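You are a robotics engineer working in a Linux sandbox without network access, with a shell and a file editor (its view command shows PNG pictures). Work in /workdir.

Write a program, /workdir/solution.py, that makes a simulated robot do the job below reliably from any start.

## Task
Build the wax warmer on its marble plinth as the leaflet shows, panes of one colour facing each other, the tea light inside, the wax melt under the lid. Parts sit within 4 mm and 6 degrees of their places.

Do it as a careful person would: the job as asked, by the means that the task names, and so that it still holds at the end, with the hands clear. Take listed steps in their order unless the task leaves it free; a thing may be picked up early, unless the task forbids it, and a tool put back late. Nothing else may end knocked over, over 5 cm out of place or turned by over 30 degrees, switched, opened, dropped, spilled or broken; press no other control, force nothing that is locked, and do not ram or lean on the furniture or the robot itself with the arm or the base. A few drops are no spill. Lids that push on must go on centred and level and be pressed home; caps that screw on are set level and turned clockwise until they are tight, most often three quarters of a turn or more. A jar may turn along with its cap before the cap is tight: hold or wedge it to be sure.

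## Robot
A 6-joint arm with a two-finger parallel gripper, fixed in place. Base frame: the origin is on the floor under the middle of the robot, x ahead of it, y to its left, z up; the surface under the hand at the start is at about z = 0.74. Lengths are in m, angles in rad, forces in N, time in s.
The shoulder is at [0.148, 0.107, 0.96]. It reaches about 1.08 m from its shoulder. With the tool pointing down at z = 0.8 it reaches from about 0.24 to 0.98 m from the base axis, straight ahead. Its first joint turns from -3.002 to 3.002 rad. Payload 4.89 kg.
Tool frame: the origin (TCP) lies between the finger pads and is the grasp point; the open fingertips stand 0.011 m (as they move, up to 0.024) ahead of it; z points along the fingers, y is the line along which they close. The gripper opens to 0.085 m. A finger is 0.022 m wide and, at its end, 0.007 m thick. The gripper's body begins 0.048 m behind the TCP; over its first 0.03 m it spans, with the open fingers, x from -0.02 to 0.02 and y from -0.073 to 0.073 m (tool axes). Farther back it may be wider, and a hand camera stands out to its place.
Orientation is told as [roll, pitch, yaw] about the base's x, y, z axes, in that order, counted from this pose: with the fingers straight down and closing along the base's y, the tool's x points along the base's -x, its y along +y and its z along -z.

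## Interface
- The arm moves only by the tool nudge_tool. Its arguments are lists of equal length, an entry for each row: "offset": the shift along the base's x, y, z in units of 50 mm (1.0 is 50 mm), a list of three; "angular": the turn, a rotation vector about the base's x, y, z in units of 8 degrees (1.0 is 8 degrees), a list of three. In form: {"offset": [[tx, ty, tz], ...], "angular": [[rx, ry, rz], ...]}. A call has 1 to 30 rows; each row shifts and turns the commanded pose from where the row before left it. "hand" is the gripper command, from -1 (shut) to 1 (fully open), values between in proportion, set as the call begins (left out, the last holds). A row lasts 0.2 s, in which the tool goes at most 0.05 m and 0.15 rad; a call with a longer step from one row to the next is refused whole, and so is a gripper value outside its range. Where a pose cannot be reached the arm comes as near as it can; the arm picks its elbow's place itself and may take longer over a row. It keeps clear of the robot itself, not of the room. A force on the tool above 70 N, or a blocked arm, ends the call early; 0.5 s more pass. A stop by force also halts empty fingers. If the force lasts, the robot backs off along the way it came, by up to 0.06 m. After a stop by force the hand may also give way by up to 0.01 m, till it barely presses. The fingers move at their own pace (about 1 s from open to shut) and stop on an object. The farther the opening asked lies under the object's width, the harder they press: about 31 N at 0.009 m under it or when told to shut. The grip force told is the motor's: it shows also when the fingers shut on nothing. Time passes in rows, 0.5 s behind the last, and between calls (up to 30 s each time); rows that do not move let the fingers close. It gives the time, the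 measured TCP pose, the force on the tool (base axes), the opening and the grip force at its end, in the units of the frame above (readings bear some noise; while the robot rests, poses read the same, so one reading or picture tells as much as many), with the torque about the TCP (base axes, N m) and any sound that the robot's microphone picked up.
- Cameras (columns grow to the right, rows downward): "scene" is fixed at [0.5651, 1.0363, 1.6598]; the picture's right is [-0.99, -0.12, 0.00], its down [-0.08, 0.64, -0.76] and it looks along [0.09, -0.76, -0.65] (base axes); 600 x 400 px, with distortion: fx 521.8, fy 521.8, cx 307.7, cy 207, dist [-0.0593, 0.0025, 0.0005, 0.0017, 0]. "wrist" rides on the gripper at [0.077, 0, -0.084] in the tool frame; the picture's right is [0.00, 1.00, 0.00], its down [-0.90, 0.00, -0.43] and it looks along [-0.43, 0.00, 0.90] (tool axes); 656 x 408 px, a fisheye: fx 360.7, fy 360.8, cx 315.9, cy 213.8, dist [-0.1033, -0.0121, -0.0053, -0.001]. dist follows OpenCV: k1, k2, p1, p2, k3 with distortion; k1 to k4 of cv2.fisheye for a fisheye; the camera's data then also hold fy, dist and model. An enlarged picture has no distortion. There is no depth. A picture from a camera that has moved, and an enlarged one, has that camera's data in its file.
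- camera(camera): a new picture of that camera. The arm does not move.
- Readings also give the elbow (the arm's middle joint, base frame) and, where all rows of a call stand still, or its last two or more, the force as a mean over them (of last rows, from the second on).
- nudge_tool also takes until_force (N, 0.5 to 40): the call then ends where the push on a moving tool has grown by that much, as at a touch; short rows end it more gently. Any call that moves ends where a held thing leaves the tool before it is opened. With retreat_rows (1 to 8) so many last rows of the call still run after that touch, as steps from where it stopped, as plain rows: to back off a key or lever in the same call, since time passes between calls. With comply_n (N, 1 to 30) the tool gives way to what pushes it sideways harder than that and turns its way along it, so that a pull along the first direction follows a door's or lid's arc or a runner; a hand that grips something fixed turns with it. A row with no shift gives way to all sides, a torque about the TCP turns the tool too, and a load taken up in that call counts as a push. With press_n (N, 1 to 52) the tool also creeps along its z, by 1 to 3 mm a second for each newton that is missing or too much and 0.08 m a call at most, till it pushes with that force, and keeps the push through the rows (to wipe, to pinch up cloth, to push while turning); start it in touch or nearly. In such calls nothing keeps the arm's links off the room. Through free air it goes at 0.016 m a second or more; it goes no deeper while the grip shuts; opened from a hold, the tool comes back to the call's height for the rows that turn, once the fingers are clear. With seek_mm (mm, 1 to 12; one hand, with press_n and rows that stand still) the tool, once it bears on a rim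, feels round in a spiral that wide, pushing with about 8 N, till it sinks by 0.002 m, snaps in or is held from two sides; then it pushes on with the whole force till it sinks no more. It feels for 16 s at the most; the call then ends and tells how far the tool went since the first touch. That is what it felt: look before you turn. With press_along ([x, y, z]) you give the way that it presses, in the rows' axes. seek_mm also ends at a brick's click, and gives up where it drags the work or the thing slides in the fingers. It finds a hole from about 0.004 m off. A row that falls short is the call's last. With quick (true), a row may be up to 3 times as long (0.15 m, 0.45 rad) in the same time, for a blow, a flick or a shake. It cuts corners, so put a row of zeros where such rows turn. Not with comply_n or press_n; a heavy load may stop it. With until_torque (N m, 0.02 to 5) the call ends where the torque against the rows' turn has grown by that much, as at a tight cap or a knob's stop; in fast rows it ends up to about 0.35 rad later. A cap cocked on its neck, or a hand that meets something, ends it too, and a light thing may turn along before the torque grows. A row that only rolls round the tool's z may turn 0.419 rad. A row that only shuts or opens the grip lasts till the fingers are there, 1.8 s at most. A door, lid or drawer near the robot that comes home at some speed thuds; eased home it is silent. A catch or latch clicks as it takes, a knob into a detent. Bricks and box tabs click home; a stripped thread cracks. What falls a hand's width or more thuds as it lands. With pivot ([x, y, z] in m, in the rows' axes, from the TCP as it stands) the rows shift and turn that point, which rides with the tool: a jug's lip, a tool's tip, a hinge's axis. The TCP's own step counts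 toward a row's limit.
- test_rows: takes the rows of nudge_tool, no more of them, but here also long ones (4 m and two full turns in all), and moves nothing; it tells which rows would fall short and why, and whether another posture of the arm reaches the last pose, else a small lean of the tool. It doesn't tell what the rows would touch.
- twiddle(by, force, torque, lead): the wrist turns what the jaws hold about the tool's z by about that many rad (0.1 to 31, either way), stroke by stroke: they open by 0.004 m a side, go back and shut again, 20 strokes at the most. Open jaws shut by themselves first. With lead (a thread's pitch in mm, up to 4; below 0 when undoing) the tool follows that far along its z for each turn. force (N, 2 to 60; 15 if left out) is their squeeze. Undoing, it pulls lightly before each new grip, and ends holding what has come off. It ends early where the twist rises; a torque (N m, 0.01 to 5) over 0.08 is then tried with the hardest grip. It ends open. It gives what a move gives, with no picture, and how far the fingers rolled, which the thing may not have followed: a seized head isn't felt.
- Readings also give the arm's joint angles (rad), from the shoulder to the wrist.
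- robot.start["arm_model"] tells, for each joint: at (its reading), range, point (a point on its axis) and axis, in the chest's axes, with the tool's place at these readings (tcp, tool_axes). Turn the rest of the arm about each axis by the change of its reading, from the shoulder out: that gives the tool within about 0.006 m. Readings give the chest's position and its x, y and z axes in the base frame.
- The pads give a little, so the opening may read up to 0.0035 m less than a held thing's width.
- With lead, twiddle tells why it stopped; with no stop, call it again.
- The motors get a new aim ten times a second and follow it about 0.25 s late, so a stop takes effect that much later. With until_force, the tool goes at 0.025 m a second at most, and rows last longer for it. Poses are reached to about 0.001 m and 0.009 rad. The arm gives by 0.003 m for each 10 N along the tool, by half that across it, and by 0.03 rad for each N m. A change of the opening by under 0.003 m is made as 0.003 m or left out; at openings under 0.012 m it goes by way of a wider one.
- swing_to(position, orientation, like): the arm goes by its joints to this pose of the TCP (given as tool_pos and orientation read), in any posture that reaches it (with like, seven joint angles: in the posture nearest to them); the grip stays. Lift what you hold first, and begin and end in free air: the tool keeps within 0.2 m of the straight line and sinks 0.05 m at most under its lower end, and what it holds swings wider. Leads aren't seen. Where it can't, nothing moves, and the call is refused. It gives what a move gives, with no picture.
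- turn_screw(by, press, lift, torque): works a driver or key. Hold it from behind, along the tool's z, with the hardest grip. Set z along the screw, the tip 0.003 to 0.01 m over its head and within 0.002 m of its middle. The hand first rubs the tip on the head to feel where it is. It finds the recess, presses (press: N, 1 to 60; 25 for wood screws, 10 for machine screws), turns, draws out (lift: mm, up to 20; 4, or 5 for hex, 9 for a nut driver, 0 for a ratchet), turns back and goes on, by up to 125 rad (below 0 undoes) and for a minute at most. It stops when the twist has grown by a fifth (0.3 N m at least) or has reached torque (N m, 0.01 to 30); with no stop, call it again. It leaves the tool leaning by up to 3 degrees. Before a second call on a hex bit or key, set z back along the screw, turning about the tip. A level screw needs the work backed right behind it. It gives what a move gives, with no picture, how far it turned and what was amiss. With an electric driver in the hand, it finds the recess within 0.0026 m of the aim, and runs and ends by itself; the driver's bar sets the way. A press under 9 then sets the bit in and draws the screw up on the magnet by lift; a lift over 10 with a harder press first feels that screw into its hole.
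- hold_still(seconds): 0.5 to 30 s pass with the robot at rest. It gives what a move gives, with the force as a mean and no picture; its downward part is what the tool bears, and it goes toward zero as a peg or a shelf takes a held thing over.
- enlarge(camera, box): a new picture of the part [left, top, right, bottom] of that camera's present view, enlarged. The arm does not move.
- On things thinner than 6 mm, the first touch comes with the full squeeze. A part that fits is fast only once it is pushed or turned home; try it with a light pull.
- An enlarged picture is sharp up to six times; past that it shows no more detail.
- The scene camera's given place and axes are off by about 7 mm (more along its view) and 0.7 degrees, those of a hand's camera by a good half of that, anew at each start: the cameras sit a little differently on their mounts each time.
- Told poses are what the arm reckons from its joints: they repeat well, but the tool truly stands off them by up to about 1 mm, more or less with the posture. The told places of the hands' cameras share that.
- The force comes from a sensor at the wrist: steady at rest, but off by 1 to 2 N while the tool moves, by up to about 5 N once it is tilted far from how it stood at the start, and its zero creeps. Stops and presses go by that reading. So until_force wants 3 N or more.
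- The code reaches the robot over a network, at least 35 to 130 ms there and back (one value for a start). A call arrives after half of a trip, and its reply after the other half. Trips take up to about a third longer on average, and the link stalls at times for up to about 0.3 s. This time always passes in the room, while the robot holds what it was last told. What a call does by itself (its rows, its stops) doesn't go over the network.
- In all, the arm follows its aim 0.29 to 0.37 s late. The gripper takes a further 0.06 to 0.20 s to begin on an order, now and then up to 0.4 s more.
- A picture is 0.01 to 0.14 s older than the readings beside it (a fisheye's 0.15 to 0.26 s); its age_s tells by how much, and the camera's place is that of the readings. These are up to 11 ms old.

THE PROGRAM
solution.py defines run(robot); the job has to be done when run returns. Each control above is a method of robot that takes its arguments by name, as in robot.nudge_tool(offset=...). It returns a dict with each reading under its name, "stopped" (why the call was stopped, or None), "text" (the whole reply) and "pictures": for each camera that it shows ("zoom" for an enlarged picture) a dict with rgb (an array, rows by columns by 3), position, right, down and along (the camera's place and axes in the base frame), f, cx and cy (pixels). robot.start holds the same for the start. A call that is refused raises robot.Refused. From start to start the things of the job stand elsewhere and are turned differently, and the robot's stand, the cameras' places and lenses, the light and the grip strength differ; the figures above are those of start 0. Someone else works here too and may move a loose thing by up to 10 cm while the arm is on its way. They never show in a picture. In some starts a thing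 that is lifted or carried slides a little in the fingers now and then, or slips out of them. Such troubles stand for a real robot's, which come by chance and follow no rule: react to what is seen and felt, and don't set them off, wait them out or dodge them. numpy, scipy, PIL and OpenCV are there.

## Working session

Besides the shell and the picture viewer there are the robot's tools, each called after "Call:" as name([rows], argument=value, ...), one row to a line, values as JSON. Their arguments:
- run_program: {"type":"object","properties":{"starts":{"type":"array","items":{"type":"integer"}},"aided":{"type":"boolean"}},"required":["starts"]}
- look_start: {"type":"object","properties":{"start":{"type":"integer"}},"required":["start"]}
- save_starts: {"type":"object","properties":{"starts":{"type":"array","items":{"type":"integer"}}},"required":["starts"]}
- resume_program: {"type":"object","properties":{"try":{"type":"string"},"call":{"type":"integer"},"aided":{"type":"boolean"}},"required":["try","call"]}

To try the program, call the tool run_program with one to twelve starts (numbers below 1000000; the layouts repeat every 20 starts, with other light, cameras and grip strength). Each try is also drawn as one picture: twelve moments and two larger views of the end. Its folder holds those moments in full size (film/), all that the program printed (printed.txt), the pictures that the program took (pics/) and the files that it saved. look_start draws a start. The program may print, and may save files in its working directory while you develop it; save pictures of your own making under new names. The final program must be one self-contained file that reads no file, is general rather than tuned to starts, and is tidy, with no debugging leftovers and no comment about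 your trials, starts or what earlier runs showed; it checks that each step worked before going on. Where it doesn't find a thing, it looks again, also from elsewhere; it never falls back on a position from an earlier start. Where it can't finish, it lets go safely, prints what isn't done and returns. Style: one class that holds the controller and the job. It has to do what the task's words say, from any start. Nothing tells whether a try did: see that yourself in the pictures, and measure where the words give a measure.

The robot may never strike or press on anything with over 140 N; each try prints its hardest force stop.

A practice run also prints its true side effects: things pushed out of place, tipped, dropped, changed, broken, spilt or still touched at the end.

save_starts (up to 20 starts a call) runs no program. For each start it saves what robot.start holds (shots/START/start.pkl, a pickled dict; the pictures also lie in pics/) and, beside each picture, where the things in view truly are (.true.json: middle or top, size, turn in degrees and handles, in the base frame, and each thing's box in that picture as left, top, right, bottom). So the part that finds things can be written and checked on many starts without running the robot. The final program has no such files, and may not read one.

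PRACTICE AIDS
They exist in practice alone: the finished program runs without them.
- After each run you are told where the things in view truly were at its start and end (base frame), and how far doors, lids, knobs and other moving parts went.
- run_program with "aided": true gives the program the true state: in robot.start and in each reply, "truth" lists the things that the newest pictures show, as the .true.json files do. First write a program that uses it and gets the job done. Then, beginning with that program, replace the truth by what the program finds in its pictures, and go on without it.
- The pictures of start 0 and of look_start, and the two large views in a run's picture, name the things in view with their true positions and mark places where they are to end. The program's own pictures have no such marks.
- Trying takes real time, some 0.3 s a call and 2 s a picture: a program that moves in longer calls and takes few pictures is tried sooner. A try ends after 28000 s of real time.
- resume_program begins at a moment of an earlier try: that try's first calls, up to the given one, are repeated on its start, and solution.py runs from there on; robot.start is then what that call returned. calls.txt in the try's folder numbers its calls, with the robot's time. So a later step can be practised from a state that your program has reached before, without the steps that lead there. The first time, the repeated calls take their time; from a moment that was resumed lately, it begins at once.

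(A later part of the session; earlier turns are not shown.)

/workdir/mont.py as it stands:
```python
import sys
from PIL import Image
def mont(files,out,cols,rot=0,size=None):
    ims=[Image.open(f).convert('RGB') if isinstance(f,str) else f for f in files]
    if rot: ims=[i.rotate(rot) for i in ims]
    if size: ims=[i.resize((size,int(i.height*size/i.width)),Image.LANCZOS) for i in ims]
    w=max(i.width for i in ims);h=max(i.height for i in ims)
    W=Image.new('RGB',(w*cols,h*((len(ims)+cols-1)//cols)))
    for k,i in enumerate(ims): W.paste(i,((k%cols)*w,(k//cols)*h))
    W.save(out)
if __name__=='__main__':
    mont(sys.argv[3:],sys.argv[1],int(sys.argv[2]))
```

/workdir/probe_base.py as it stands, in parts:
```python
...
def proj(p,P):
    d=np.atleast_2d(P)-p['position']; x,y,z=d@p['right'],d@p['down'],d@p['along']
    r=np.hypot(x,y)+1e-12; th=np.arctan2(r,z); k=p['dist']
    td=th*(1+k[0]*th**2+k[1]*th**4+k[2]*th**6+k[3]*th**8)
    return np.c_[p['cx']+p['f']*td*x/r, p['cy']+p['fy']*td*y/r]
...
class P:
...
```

Call:
run_program(starts=[3], aided=true)

```text
start 3: the program ran to its end; ended at 469 s after 272 calls; force stops 0; side effects: none; picture: runs/009_start3/film.png
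truly, at the start (base frame, m): marble plinth middle [0.583, -0.098, 0.754], turned 179.0 degrees; grooved post middle [0.612, 0.111, 0.81], turned -89.0 degrees; grooved post middle [0.613, 0.063, 0.81], turned -89.0 degrees; grooved post middle [0.66, 0.112, 0.81], turned -89.0 degrees; grooved post middle [0.661, 0.064, 0.81], turned -89.0 degrees; orange pane middle [0.511, -0.258, 0.792], turned 30.0 degrees; green pane middle [0.531, -0.293, 0.792], turned 30.0 degrees; orange pane middle [0.551, -0.327, 0.792], turned 30.0 degrees; green pane middle [0.571, -0.362, 0.792], turned 30.0 degrees; top frame middle [0.406, -0.022, 0.747], turned 2.0 degrees; candle cup middle [0.676, -0.235, 0.751], turned 150.0 degrees; cream tea light middle [0.719, -0.351, 0.747], turned -77.0 degrees; melting dish middle [0.646, -0.501, 0.753], turned -68.0 degrees; wax melt middle [0.537, -0.464, 0.749], turned 133.0 degrees; pierced lid middle [0.557, 0.308, 0.759], turned -30.0 degrees; post block middle [0.637, 0.088, 0.755], turned -89.0 degrees
truly, at the end (base frame, m): marble plinth middle [0.583, -0.098, 0.754], turned 179.0 degrees; grooved post middle [0.63, -0.147, 0.811], turned -91.0 degrees; grooved post middle [0.533, -0.146, 0.811], turned -91.0 degrees; grooved post middle [0.63, -0.05, 0.81], turned -91.0 degrees; grooved post middle [0.537, -0.048, 0.81], turned -91.0 degrees; orange pane middle [0.583, -0.048, 0.812], turned -1.0 degrees; green pane middle [0.629, -0.097, 0.815], turned 88.0 degrees; orange pane middle [0.582, -0.146, 0.814], turned -3.0 degrees; green pane middle [0.536, -0.096, 0.814], turned 90.0 degrees; top frame middle [0.348, -0.076, 0.747], turned 0.0 degrees; candle cup middle [0.583, -0.097, 0.773], turned 149.0 degrees;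 cream tea light middle [0.583, -0.096, 0.784], turned -77.0 degrees; melting dish middle [0.586, -0.08, 0.805], turned -67.0 degrees; wax melt middle [0.585, -0.087, 0.821], turned 152.0 degrees; pierced lid middle [0.568, -0.124, 0.816], turned -15.0 degrees; post block middle [0.637, 0.088, 0.755], turned -89.0 degrees
 0.8709] [-0.003, -0.003, -0.023] [0.3, 0.0, 0.5] [0.0, 0.05, 0.03] 0.052 0.0 None
down dish 388.6 [0.6452, -0.4998, 0.7706] [0.01, 0.002, 0.004] [0.4, -0.6, 0.2] [0.07, 0.08, 0.05] 0.0751 0.0 None
grip dish 391.2 [0.6453, -0.4997, 0.7707] [0.01, 0.002, -0.005] [0.2, -0.3, 0.6] [0.08, 0.05, 0.04] 0.058 42.7 None
lifted 394.6 [0.6459, -0.4999, 0.9997] [-0.004, -0.002, 0.005] [-0.4, 0.0, -1.1] [0.02, -0.05, 0.02] 0.058 42.8 None
above dish 400.8 [0.5832, -0.0962, 0.9108] [0.002, 0.005, -0.004] [0.1, -0.2, -0.1] [0.04, 0.0, 0.05] 0.058 42.5 None
touch dish 404.4 [0.5835, -0.0962, 0.8854] [0.002, 0.005, -0.004] [-0.3, -0.3, -0.1] [0.04, -0.04, 0.05] 0.058 42.7 None
None
  held 405.5 [0.5835, -0.0962, 0.8854] [0.002, 0.005, -0.004] [-0.2, -0.4, -0.1] [0.04, -0.04, 0.04] 0.058 42.9 None
released 407.6 [0.5835, -0.0961, 0.8854] [-0.005, -0.002, -0.003] [0.2, -0.3, 0.8] [0.05, 0.04, 0.05] 0.07 0.0 None
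down melt 417.6 [0.5368, -0.4622, 0.7754] [0.0, 0.0, 0.0] [-0.1, -0.5, 0.6] [0.07, -0.01, 0.02] 0.06 0.1 None
grip melt 420.1 [0.5368, -0.4622, 0.7754] [0.0, 0.0, 0.0] [0.0, -0.2, 0.5] [0.05, 0.0, 0.01] 0.0372 41.7 None
lifted 423.5 [0.5367, -0.463, 0.9998] [-0.003, -0.002, 0.0] [-0.1, -0.1, -0.5] [0.01, -0.01, 0.02] 0.0372 42.1 None
above melt 429.4 [0.5822, -0.0963, 0.936] [-0.002, 0.002, 0.0] [0.2, -0.5, 0.4] [0.05, 0.03, 0.05] 0.0372 41.3 None
touch melt 433.9 [0.5821, -0.0961, 0.9015] [-0.002, 0.002, 0.0] [0.2, -0.6, 0.7] [0.08, 0.02, 0.05] 0.0372 42.6 None
None
  held 435.0 [0.5821, -0.0961, 0.9015] [-0.002, 0.002, 0.0] [0.1, -0.3, 0.5] [0.03, 0.0, 0.03] 0.0372 42.5 None
released 437.2 [0.5821, -0.0961, 0.9015] [-0.002, 0.002, 0.0] [0.0, 0.0, 0.7] [-0.02, -0.02, 0.05] 0.05 0.1 None
down lid 447.4 [0.5562, 0.3092, 0.7886] [-0.004, 0.003, 0.0] [0.2, -0.3, 0.8] [0.05, 0.02, 0.05] 0.0348 0.0 None
grip lid 449.9 [0.5562, 0.3092, 0.7888] [-0.004, 0.003, 0.0] [0.1, 0.1, 1.3] [-0.03, 0.04, 0.04] 0.0156 43.0 None
lifted 453.3 [0.5575, 0.309, 1.0001] [-0.002, 0.0, 0.0] [-0.5, 0.1, -0.5] [-0.01, -0.06, 0.01] 0.0156 42.1 None
above lid 459.4 [0.5818, -0.0965, 0.9505] [0.0, -0.004, 0.0] [0.1, -0.2, 0.1] [0.01, 0.01, 0.04] 0.0156 42.6 None
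touch lid 463.0 [0.5818, -0.0966, 0.9261] [0.0, -0.002, 0.0] [0.1, -0.1, 0.3] [0.0, 0.0, 0.03] 0.0156 43.1 None
None
  held 464.1 [0.5818, -0.0966, 0.9262] [0.0, -0.002, 0.0] [0.1, -0.3, 0.3] [0.03, 0.01, 0.03] 0.0156 42.3 None
released 466.2 [0.5818, -0.0966, 0.9261] [0.0, -0.002, 0.0] [0.3, 0.0, 0.9] [-0.01, 0.05, 0.03] 0.0304 0.1 None
```

```bash
cd /workdir; grep -E "^(touch|grip|lifted|down|  held|released)" runs/009_start3/printed.txt | grep -v -E "^(down|released|  held)" | cut -c1-175 | sed 's/, /,/g' | head -52;  python3 -c "
from mont import *
import pickle,numpy as np
L=pickle.load(open('runs/009_start3/log.pkl','rb'))
Z=[l for l in L if 'model' not in l]
print([l['tag'] for l in Z])
mont([Image.fromarray(Z[i]['rgb']) for i in (0,1,2,4,6,8,10,12,13)],'pics/a.png',3,size=540)
"
```

```text
touch table w=0.085 pred 0.7510 8.5 [0.4498,0.2001,0.7507] [0.0,0.0,0.0] [0.0,0.3,0.9] [0.0,-0.04,0.04] 0.0852 0.5 stopped in row 5: the force on the tool changed by a
touch table w=0.058 pred 0.7595 15.5 [0.4501,0.2004,0.7593] [0.0,0.0,0.0] [-0.2,-0.1,1.2] [0.0,0.0,0.01] 0.0585 0.1 stopped in row 5: the force on the tool changed by 
touch table w=0.038 pred 0.7629 22.4 [0.4504,0.2003,0.7627] [0.0,0.0,0.0] [0.3,0.1,0.3] [-0.04,0.03,0.02] 0.0384 0.0 stopped in row 5: the force on the tool changed by
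touch table w=0.018 pred 0.7645 29.3 [0.4503,0.2004,0.7642] [0.0,0.0,0.0] [0.0,0.1,1.3] [-0.02,-0.01,0.03] 0.0184 0.0 stopped in row 6: the force on the tool changed b
touch table w=0.0 pred 0.7643 36.1 [0.4507,0.2004,0.7639] [0.0,0.0,0.0] [0.1,0.1,1.5] [0.0,0.05,0.01] 0.0 31.0 stopped in row 6: the force on the tool changed by as mu
grip cup 54.2 [0.6753,-0.2335,0.7705] [0.0,0.001,0.501] [0.4,-0.1,1.2] [0.02,0.0,0.01] 0.0456 42.7 None
lifted 57.7 [0.6754,-0.2339,1.0] [0.0,0.001,0.501] [0.0,0.4,-0.6] [-0.07,-0.02,0.02] 0.0456 43.2 None
touch cup 66.3 [0.5823,-0.0963,0.7972] [0.0,0.003,0.501] [-0.2,-0.9,-0.7] [-0.07,0.03,0.03] 0.0456 42.4 stopped in row 10: the force on the tool changed by as much as 
grip_force: 42.4
grip tea 83.5 [0.7188,-0.3496,0.7714] [0.001,-0.006,0.501] [-0.1,0.0,0.9] [0.0,-0.03,0.02] 0.0381 43.2 None
lifted 87.0 [0.7187,-0.3496,1.0002] [0.003,0.004,0.501] [-0.1,-0.1,-0.3] [0.01,-0.03,0.0] 0.0381 42.9 None
touch tea 96.8 [0.5828,-0.0966,0.8084] [0.0,-0.003,0.501] [-0.3,-0.1,0.6] [0.02,-0.04,0.03] 0.0381 43.2 stopped in row 14: the force on the tool changed by as much as 
grip post 111.7 [0.6116,0.1126,0.8725] [0.005,-0.003,0.014] [0.0,-0.2,0.8] [0.0,-0.01,0.03] 0.018 42.7 None
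lifted 114.5 [0.6113,0.1127,1.0] [-0.002,0.002,0.014] [0.0,-0.1,-0.4] [0.0,0.0,0.01] 0.018 42.9 None
touch post 126.2 [0.6274,-0.1434,0.8726] [-0.001,0.0,-0.018] [0.1,-0.2,0.8] [0.03,-0.02,0.02] 0.018 42.5 stopped in row 18: the force on the tool changed by as much as
grip post 140.2 [0.613,0.064,0.8725] [0.0,0.0,0.019] [-0.2,0.0,0.5] [0.0,-0.04,0.02] 0.018 42.9 None
lifted 143.2 [0.612,0.0647,1.0001] [0.0,0.0,0.01] [-0.3,0.0,-0.6] [0.02,-0.04,0.0] 0.018 42.8 None
touch post 152.9 [0.5363,-0.1421,0.8724] [-0.003,0.0,-0.014] [-0.3,0.0,0.7] [0.01,-0.05,0.04] 0.018 42.8 stopped in row 18: the force on the tool changed by as much as
grip post 167.6 [0.6597,0.1126,0.8729] [-0.005,0.0,0.014] [0.2,0.0,0.7] [0.01,0.01,0.02] 0.018 42.4 None
lifted 170.5 [0.6593,0.114,1.0001] [0.0,0.003,0.014] [0.2,0.2,-0.2] [-0.01,0.0,0.03] 0.018 43.3 None
touch post 178.2 [0.6293,-0.0518,0.8912] [-0.004,-0.002,-0.019] [-0.3,-0.2,0.0] [-0.11,0.01,0.01] 0.018 42.2 stopped in row 8: the force on the tool changed by as much
grip post 191.9 [0.6606,0.0651,0.872] [0.002,-0.009,0.026] [-0.3,0.2,0.7] [-0.03,-0.06,0.02] 0.0184 42.5 None
lifted 194.7 [0.6603,0.0651,1.0005] [0.0,0.0,0.019] [-0.2,0.1,-0.3] [0.01,-0.03,0.01] 0.0184 43.0 None
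touch post 204.2 [0.5384,-0.0501,0.8719] [0.0,0.003,-0.018] [0.0,-0.2,0.9] [0.03,-0.02,0.01] 0.018 42.5 stopped in row 18: the force on the tool changed by as much as 
grip pane 218.7 [0.511,-0.2562,0.8367] [-0.002,-0.005,0.524] [0.8,-1.0,0.1] [-0.08,-0.02,-0.02] 0.0027 37.9 None
lifted 221.7 [0.5108,-0.2565,1.0] [0.004,0.006,0.526] [-0.1,0.1,-1.2] [0.0,0.0,0.02] 0.0027 38.2 None
touch pane 233.4 [0.5827,-0.0506,0.9089] [-0.009,0.003,-0.014] [-0.4,-0.1,0.2] [0.03,-0.06,0.03] 0.0027 38.0 None
touch pane 240.0 [0.5829,-0.0504,0.8568] [-0.007,0.002,-0.014] [0.2,-0.3,0.7] [0.04,-0.02,0.04] 0.0027 37.7 stopped in row 30: the force on the tool changed by as much
grip pane 255.2 [0.5513,-0.3262,0.8368] [0.0,-0.004,0.524] [0.3,-0.4,0.0] [0.01,0.0,0.02] 0.0027 37.9 None
lifted 258.2 [0.5504,-0.3252,0.9994] [0.002,-0.004,0.524] [0.2,-0.1,-1.2] [0.01,0.04,0.0] 0.0027 37.8 None
touch pane 269.9 [0.5818,-0.1429,0.9097] [0.002,-0.007,-0.019] [0.6,-0.2,0.4] [0.0,-0.02,0.04] 0.0027 37.7 None
touch pane 274.1 [0.5826,-0.1424,0.8793] [0.001,-0.01,-0.019] [3.5,-0.2,-0.4] [-0.02,-0.26,0.01] 0.0027 37.9 stopped in row 18: the force on the tool changed by as muc
grip pane 288.3 [0.5308,-0.2914,0.8364] [0.0,0.005,0.527] [0.3,-0.6,0.7] [0.02,0.0,0.01] 0.0027 37.5 None
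lifted 291.4 [0.5305,-0.2911,1.0009] [0.0,0.003,0.52] [-0.2,-0.5,-0.7] [0.06,-0.04,0.01] 0.0027 37.4 None
touch pane 303.9 [0.6286,-0.0978,0.9097] [0.0,-0.002,1.553] [0.1,-0.3,-0.2] [0.08,0.0,0.03] 0.0027 38.0 None
touch pane 310.0 [0.6282,-0.097,0.8621] [-0.002,-0.008,1.553] [0.2,0.1,-0.2] [0.08,-0.02,0.03] 0.0027 37.4 stopped in row 27: the force on the tool changed by as much 
grip pane 325.0 [0.5713,-0.3606,0.8367] [-0.005,-0.009,0.522] [0.4,-0.3,0.1] [0.03,0.03,0.03] 0.0027 37.5 None
lifted 328.0 [0.5705,-0.36,0.9998] [0.0,0.002,0.522] [0.0,-0.3,-0.8] [0.04,0.01,0.02] 0.0027 37.8 None
touch pane 340.4 [0.5363,-0.0953,0.9098] [-0.007,-0.004,1.553] [0.2,-0.1,0.1] [0.12,0.0,0.05] 0.0027 38.0 None
touch pane 344.9 [0.5363,-0.0942,0.8767] [0.0,-0.005,1.554] [0.4,1.7,-1.1] [0.2,0.05,0.02] 0.0027 38.0 stopped in row 19: the force on the tool changed by as much as w
grip frame 362.0 [0.4076,-0.0634,0.7773] [0.0,-0.004,0.033] [-1.1,0.8,12.2] [0.08,0.16,0.05] 0.0313 1.1 None
lifted 365.4 [0.4058,-0.0621,0.9962] [0.0,-0.005,0.033] [0.3,-0.1,-0.1] [0.01,0.04,-0.02] 0.0313 0.0 None
touch frame 375.2 [0.5816,-0.1387,0.8709] [-0.003,-0.003,-0.023] [0.2,-0.2,0.5] [0.04,0.03,0.03] 0.0308 0.1 None
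grip dish 391.2 [0.6453,-0.4997,0.7707] [0.01,0.002,-0.005] [0.2,-0.3,0.6] [0.08,0.05,0.04] 0.058 42.7 None
lifted 394.6 [0.6459,-0.4999,0.9997] [-0.004,-0.002,0.005] [-0.4,0.0,-1.1] [0.02,-0.05,0.02] 0.058 42.8 None
touch dish 404.4 [0.5835,-0.0962,0.8854] [0.002,0.005,-0.004] [-0.3,-0.3,-0.1] [0.04,-0.04,0.05] 0.058 42.7 None
grip melt 420.1 [0.5368,-0.4622,0.7754] [0.0,0.0,0.0] [0.0,-0.2,0.5] [0.05,0.0,0.01] 0.0372 41.7 None
lifted 423.5 [0.5367,-0.463,0.9998] [-0.003,-0.002,0.0] [-0.1,-0.1,-0.5] [0.01,-0.01,0.02] 0.0372 42.1 None
touch melt 433.9 [0.5821,-0.0961,0.9015] [-0.002,0.002,0.0] [0.2,-0.6,0.7] [0.08,0.02,0.05] 0.0372 42.6 None
grip lid 449.9 [0.5562,0.3092,0.7888] [-0.004,0.003,0.0] [0.1,0.1,1.3] [-0.03,0.04,0.04] 0.0156 43.0 None
lifted 453.3 [0.5575,0.309,1.0001] [-0.002,0.0,0.0] [-0.5,0.1,-0.5] [-0.01,-0.06,0.01] 0.0156 42.1 None
touch lid 463.0 [0.5818,-0.0966,0.9261] [0.0,-0.002,0.0] [0.1,-0.1,0.3] [0.0,0.0,0.03] 0.0156 43.1 None
['held cup', 'held tea', 'held post', 'held post', 'held post', 'held post', 'held pane', 'held pane', 'held pane', 'held pane', 'held frame', 'held dish', 'held melt', 'held lid']
```

View /workdir/pics/a.png

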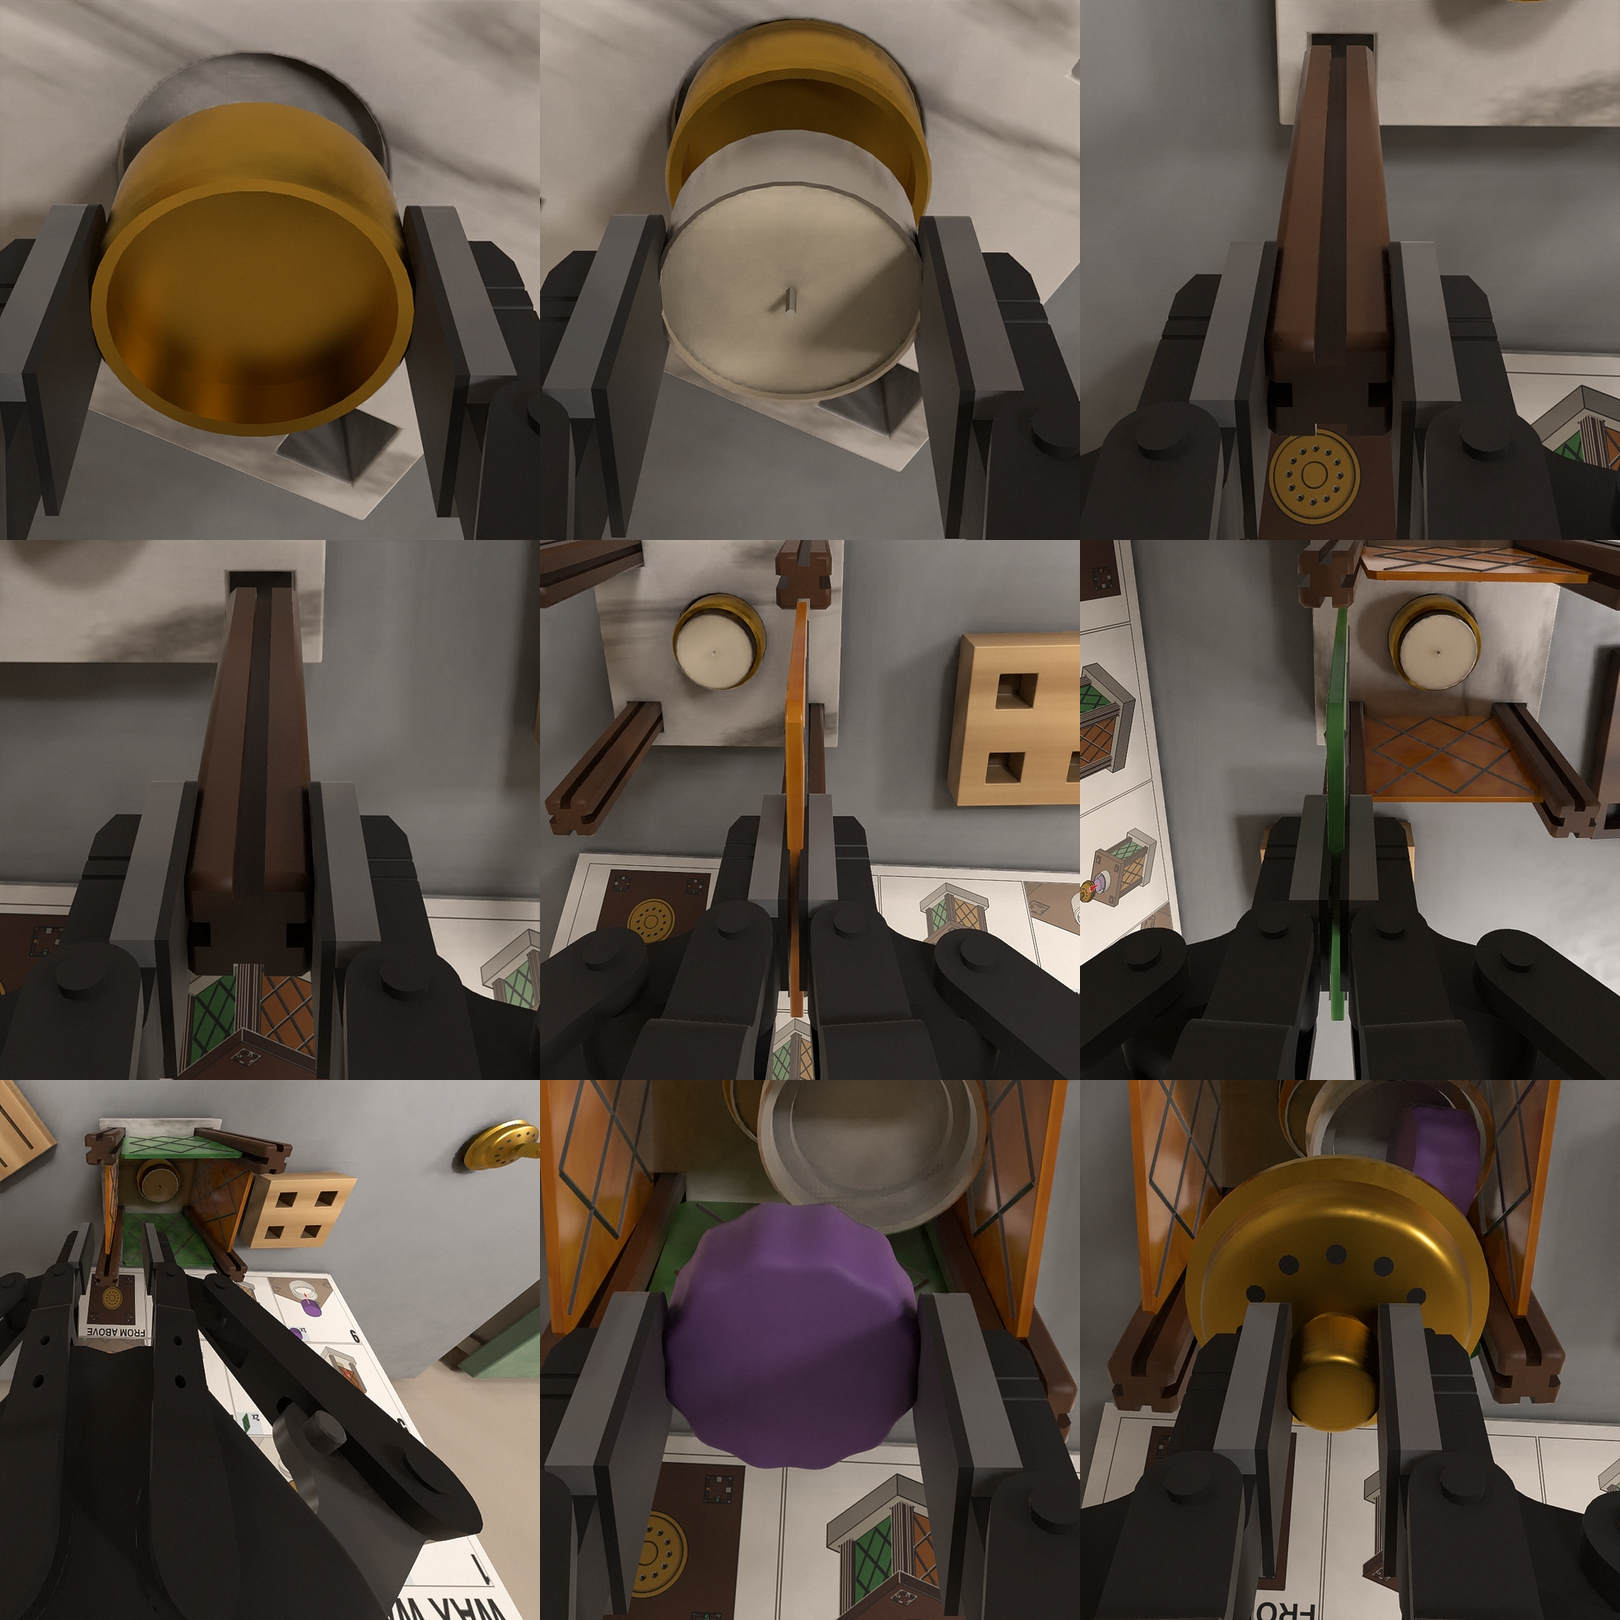

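```bash
cd /workdir; cat > data.py <<'EOF'
import pickle,glob,numpy as np
def runs():
    for d in sorted(glob.glob('runs/00[678]_start*'),key=lambda s:int(s.split('start')[1])):
        L,T,T0=pickle.load(open(d+'/log.pkl','rb')); yield int(d.split('start')[1]),L,T
EOF
cat > t2.py <<'EOF'
from data import *
from probe_base import proj
import cv2
S={}
for s,L,T in runs():
    ref=[]
    for l in L:
        if not l['tag'].startswith('hover'): continue
        im=cv2.GaussianBlur(l['rgb'].astype(np.float32),(0,0),1.0)+2
        lg=np.log(im); a=lg[...,0]-lg[...,1]; b=lg[...,1]-lg[...,2]; Y=lg.mean(2)
        m=(np.hypot(a,b)<0.25)&(Y>np.log(45)); m[260:]=0
        r=np.array([np.median(a[m]),np.median(b[m]),np.median(Y[m])]); ref.append(r)
        n=l['tag'][6:]; t=T[n][0]; c=np.array(t['centre']); top=t['foot_top_z'][1]
        def smp(name,P):
            uv=proj(l,np.array(P)).round().astype(int); uv=uv[(uv[:,1]>=0)&(uv[:,1]<408)]
            v=np.c_[a[uv[:,1],uv[:,0]],b[uv[:,1],uv[:,0]],Y[uv[:,1],uv[:,0]]]
            S.setdefault(name,[]).append(np.median(v,0)-r)
        ring=lambda c,r,z:[[c[0]+r*np.cos(k),c[1]+r*np.sin(k),z] for k in np.arange(0,6.28,0.2)]
        if n in('marble plinth','top frame'): smp(n,ring(c,0.04,top))
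        elif n=='grooved post':
            for t in T[n]: smp(n,ring(t['centre'],0.002,top))
            smp('block',ring(np.mean([t['centre'] for t in T[n]],0),0.008,0.77))
        elif n=='orange pane':
            for nn in('orange pane','green pane'):
                cc=np.mean([t['centre'] for t in T['orange pane']+T['green pane']],0)
                t=max(T[nn],key=lambda t:np.linalg.norm(t['centre']-cc)); y=np.radians(t['yaw'])
                smp(nn,[np.array(t['centre'])+[k*np.cos(y),k*np.sin(y),0.03] for k in np.linspace(-.03,.03,20)])
        else:
            smp(n,ring(c,0.012,top-0.005)); smp('table',ring(c,0.045,0.74))
    print(s,np.round(np.mean(ref,0),2),end='; ')
print()
for k,v in S.items():
    v=np.array(v); print(k,'min',v.min(0).round(2),'med',np.median(v,0).round(2),'max',v.max(0).round(2))
EOF
python3 t2.py
cat > t3.py <<'EOF'
import pickle,numpy as np,cv2
from scipy.spatial.transform import Rotation as Rot
from PIL import Image
L=pickle.load(open('runs/004_start3/log.pkl','rb')); x=np.load('cal3.npy')
def cam(l):
    A=np.c_[l['right'],l['down'],l['along']]; return l['position']+A@x[:3], A@Rot.from_rotvec(x[3:6]).as_matrix()
def pr(l,P):
    p,A=cam(l); d=(P-p)@A; return np.c_[l['cx']+l['f']*d[:,0]/d[:,2], l['cy']+l['f']*d[:,1]/d[:,2]]
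def ray(l,u,v):
    p,A=cam(l); return p,A@[(u-l['cx'])/l['f'],(v-l['cy'])/l['f'],1]
def circ(l,left,right,near,far,z=None,r=None):
    # picture extremes of a level circle -> centre, radius at height z
    out=[]
    from scipy.optimize import least_squares
    t=np.linspace(0,2*np.pi,720)
    def f(q):
        zz=z if z is not None else q[2]; rr=r if r is not None else q[2]
        uv=pr(l,np.c_[q[0]+rr*np.cos(t),q[1]+rr*np.sin(t),0*t+zz]); return [uv[:,0].min()-left,uv[:,0].max()-right,uv[:,1].min()-near,uv[:,1].max()-far]
    p,d=ray(l,(left+right)/2,(near+far)/2); c=p+d*(0.76-p[2])/d[2]
    s=least_squares(f,[c[0],c[1],0.02 if z is not None else 0.76],x_scale=1e-3); return np.round(s.x*1000,2),np.round(s.fun,1)
k=656/644
if __name__=='__main__':
  g=lambda i,col,row,a,b,c,d,**kw: circ(L[i],a*k-col*656,b*k-col*656,c*k-row*656,d*k-row*656,**kw)
  print('dish inner rim',g(20,1,0,754,1147,147,499,z=0.766)); print('dish outer',g(20,1,0,730,1172,119,514,r=0.029))
  print('cup outer',g(24,2,1,1427,1769,809,1111,z=0.763)); print('cup inner',g(24,2,1,1446,1748,824,1097,z=0.763))
  print('tea',g(23,1,1,816,1090,818,1064,z=0.755)); print('melt',g(22,0,1,176,448,824,1067,z=0.7585))
  print('lid flange',g(25,0,2,103,512,1360,1735,r=0.029))
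  print('frame hole',g(13,0,1,224,410,862,1066,z=0.754))
  print('recess',g(12,2,0,1372,1372+360,158,448,z=0.768))
  # side views: points on the plane through the axis
  for i,name,c,pts in ((21,'dish',0.6465,[(1398,262),(1395,383),(1445,230)]),(26,'lid',0.557,[(753,1557),(777,1565),(783,1515),(895,1690),(895,1762),(912,1665),(782,1615)])):
    for u,v in pts:
        col,row=(2,0) if i==21 else (1,2)
        p,d=ray(L[i],u*k-col*656,v*k-row*656); P=p+d*(c-p[0])/d[0]; print(name,(u,v),np.round((P-[c,-0.4996 if i==21 else 0.3094,0.74])*1000,1))
    u=1600 if i==21 else 950
    for v,r in (((173,.022),(211,.029),(345,.029)) if i==21 else ((1446,.024),(1483,.029),(1499,.029),(1521,.025),(1652,.006),(1680,.008),(1770,.007))):
        p,d=ray(L[i],u*k-col*656,v*k-row*656); P=p+d*(c-r-p[0])/d[0]; print('  near',v,r,round((P[2]-0.74)*1000,1))
  l=L[20]
  for v,r in ((439,.0195),(412,.0195),(477,.025),(461,.021)):
        p,d=ray(l,950*k-656,v*k); P=p+d*(0.6463+r-p[0])/d[0]; print('dish far inner',v,r,round((P[2]-0.74)*1000,1))
  for u,v in ((1105,290),(1099,290),(800,290),(806,290)):
        p,d=ray(l,u*k-656,v*k); P=p+d*(0.6463-p[0])/d[0]; print(u,np.round((P-[0.6463,-0.4996,0.74])*1000,1))
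  l=L[15]; Q=[]
  for u,v in ((1433,792),(1462,755),(1549,754),(1621,752),(1710,751),(1739,788),(1572,829),(1621,828),(1502,888),(1504,966),(1673,885),(1673,963),(1555,1020),(1623,1019),(1463,786),(1708,784)):
        p,d=ray(l,u*k-1312,v*k-656); P=p+d*((0.872 if len(Q)>5 else 0.870)-p[2])/d[2]; Q.append(P[:2])
  Q=np.array(Q); Q=(Q-Q[8:12].mean(0))@Rot.from_euler('z',1,degrees=True).as_matrix()[:2,:2]; print(np.round(Q*1000,2).tolist())
  l=L[13]
  Q=[]
  for u,v in ((25,677),(590,651),(545,1196),(108,1210),(64,713),(151,710),(161,813),(76,818),(465,695),(553,691),(547,796),(461,800)):
        p,d=ray(l,u*k,v*k-656); P=p+d*(0.754-p[2])/d[2]; Q.append(P[:2])
  Q=np.array(Q); Q=(Q-Q[:4].mean(0))@Rot.from_euler('z',2,degrees=True).as_matrix()[:2,:2]; print(np.round(Q*1000,1).tolist())
EOF
python3 t3.py
```

```text
20 [-0.02 -0.02  4.73]; 21 [-0.01  0.    4.79]; 22 [-0.04 -0.02  4.66]; 23 [0.04 0.03 4.62]; 24 [0.06 0.06 4.6 ]; 25 [0.01 0.03 4.91]; 26 [ 0.   -0.02  4.69]; 27 [0.02 0.01 4.68]; 28 [0.03 0.03 4.68]; 29 [ 0.01 -0.02  4.63]; 30 [ 0.01 -0.01  4.73]; 31 [0.04 0.04 4.71]; 32 [-0.07 -0.05  4.56]; 33 [0.06 0.03 4.55]; 34 [0.04 0.05 4.64]; 35 [0.03 0.01 4.69]; 36 [0.08 0.05 4.62]; 37 [-0.04  0.06  4.78]; 38 [0.03 0.03 4.52]; 39 [ 0.01 -0.    4.84]; 
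marble plinth min [0.03 0.03 0.08] med [0.05 0.05 0.16] max [0.06 0.07 0.37]
grooved post min [ 0.2   0.16 -1.29] med [ 0.35  0.28 -0.85] max [0.44 0.42 0.02]
block min [ 0.23  0.32 -0.67] med [ 0.24  0.35 -0.53] max [ 0.27  0.37 -0.33]
orange pane min [ 0.12  0.08 -1.24] med [ 0.46  1.06 -0.93] max [ 0.5   1.22 -0.05]
green pane min [-0.48  0.5  -0.89] med [-0.26  0.6  -0.7 ] max [ 0.02  0.64 -0.42]
top frame min [ 0.31  0.22 -0.91] med [ 0.32  0.25 -0.73] max [ 0.35  0.3  -0.58]
candle cup min [ 0.33  1.4  -1.36] med [ 0.37  1.58 -1.24] max [ 0.41  1.77 -0.93]
table min [-0.01 -0.02 -0.53] med [-0.   -0.   -0.06] max [0.03 0.06 0.17]
cream tea light min [0.05 0.1  0.14] med [0.06 0.12 0.38] max [0.09 0.16 0.58]
melting dish min [-0.    0.   -0.28] med [0.02 0.04 0.03] max [0.05 0.09 0.63]
wax melt min [ 0.33 -0.57 -0.36] med [ 0.35 -0.53 -0.05] max [ 0.37 -0.49  0.18]
pierced lid min [ 0.27  1.03 -1.2 ] med [ 0.33  1.2  -1.06] max [ 0.35  1.35 -0.75]
dish inner rim (array([ 645.91, -499.93,   25.76]), array([-0.1,  0.1,  0.1, -0.1]))
dish outer (array([ 645.77, -499.88,  765.29]), array([ 0.3, -0.3, -0.3,  0.4]))
cup outer (array([ 676.46, -233.56,   22.62]), array([ 1.4, -1.4, -1.4,  1.6]))
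cup inner (array([ 676.25, -233.7 ,   20.18]), array([-0.4,  0.4,  0.4, -0.5]))
tea (array([ 719.85, -349.33,   19.12]), array([ 0.4, -0.4, -0.4,  0.4]))
melt (array([ 536.96, -462.22,   18.4 ]), array([ 0.4, -0.4, -0.5,  0.5]))
lid flange (array([555.76, 308.86, 749.83]), array([-0.1,  0.1,  0.1, -0.1]))
frame hole (array([405.84, -20.29,  24.17]), array([-0.8,  0.8,  0.7, -0.8]))
recess (array([582.62, -96.94,  23.57]), array([-2.6,  2.6,  3.1, -3.5]))
dish (1398, 262) [  0.  -30.7   4.9]
dish (1395, 383) [  0.  -30.1  23.6]
dish (1445, 230) [  0.  -23.8  -0.3]
  near 173 0.022 -0.1
  near 211 0.029 8.0
  near 345 0.029 24.9
lid (753, 1557) [  0.  -30.8   6.5]
lid (777, 1565) [  0.  -27.1   7.7]
lid (783, 1515) [  0.  -26.6  -0.3]
lid (895, 1690) [ 0.  -8.8 26.8]
lid (895, 1762) [ 0.  -8.5 37.4]
lid (912, 1665) [ 0.  -6.4 23. ]
lid (782, 1615) [  0.  -26.   15.5]
  near 1446 0.024 -0.8
  near 1483 0.029 6.4
  near 1499 0.029 8.5
  near 1521 0.025 9.9
  near 1652 0.006 22.4
  near 1680 0.008 26.8
  near 1770 0.007 39.2
dish far inner 439 0.0195 19.6
dish far inner 412 0.0195 12.0
dish far inner 477 0.025 21.0
dish far inner 461 0.021 23.0
1105 [ 0.  21.4 10.6]
1099 [ 0.  20.5 10.7]
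800 [  0.  -22.   11.4]
806 [  0.  -21.1  11.4]
[[-7.26, -8.97], [-9.1, -7.16], [-9.05, -2.07], [-9.07, 2.14], [-9.01, 7.35], [-7.1, 9.05], [-5.06, -0.8], [-5.05, 2.07], [-2.09, -5.03], [2.05, -5.1], [-2.05, 5.08], [2.09, 5.05], [5.05, -2.14], [5.08, 1.99], [-7.36, -7.05], [-7.18, 7.15]]
[[-62.9, -64.0], [-63.9, 63.0], [63.0, 64.2], [63.8, -63.2], [-56.0, -56.3], [-56.0, -36.3], [-35.6, -36.3], [-35.2, -56.9], [-56.7, 35.5], [-56.8, 55.5], [-36.4, 55.9], [-36.2, 35.5]]
```

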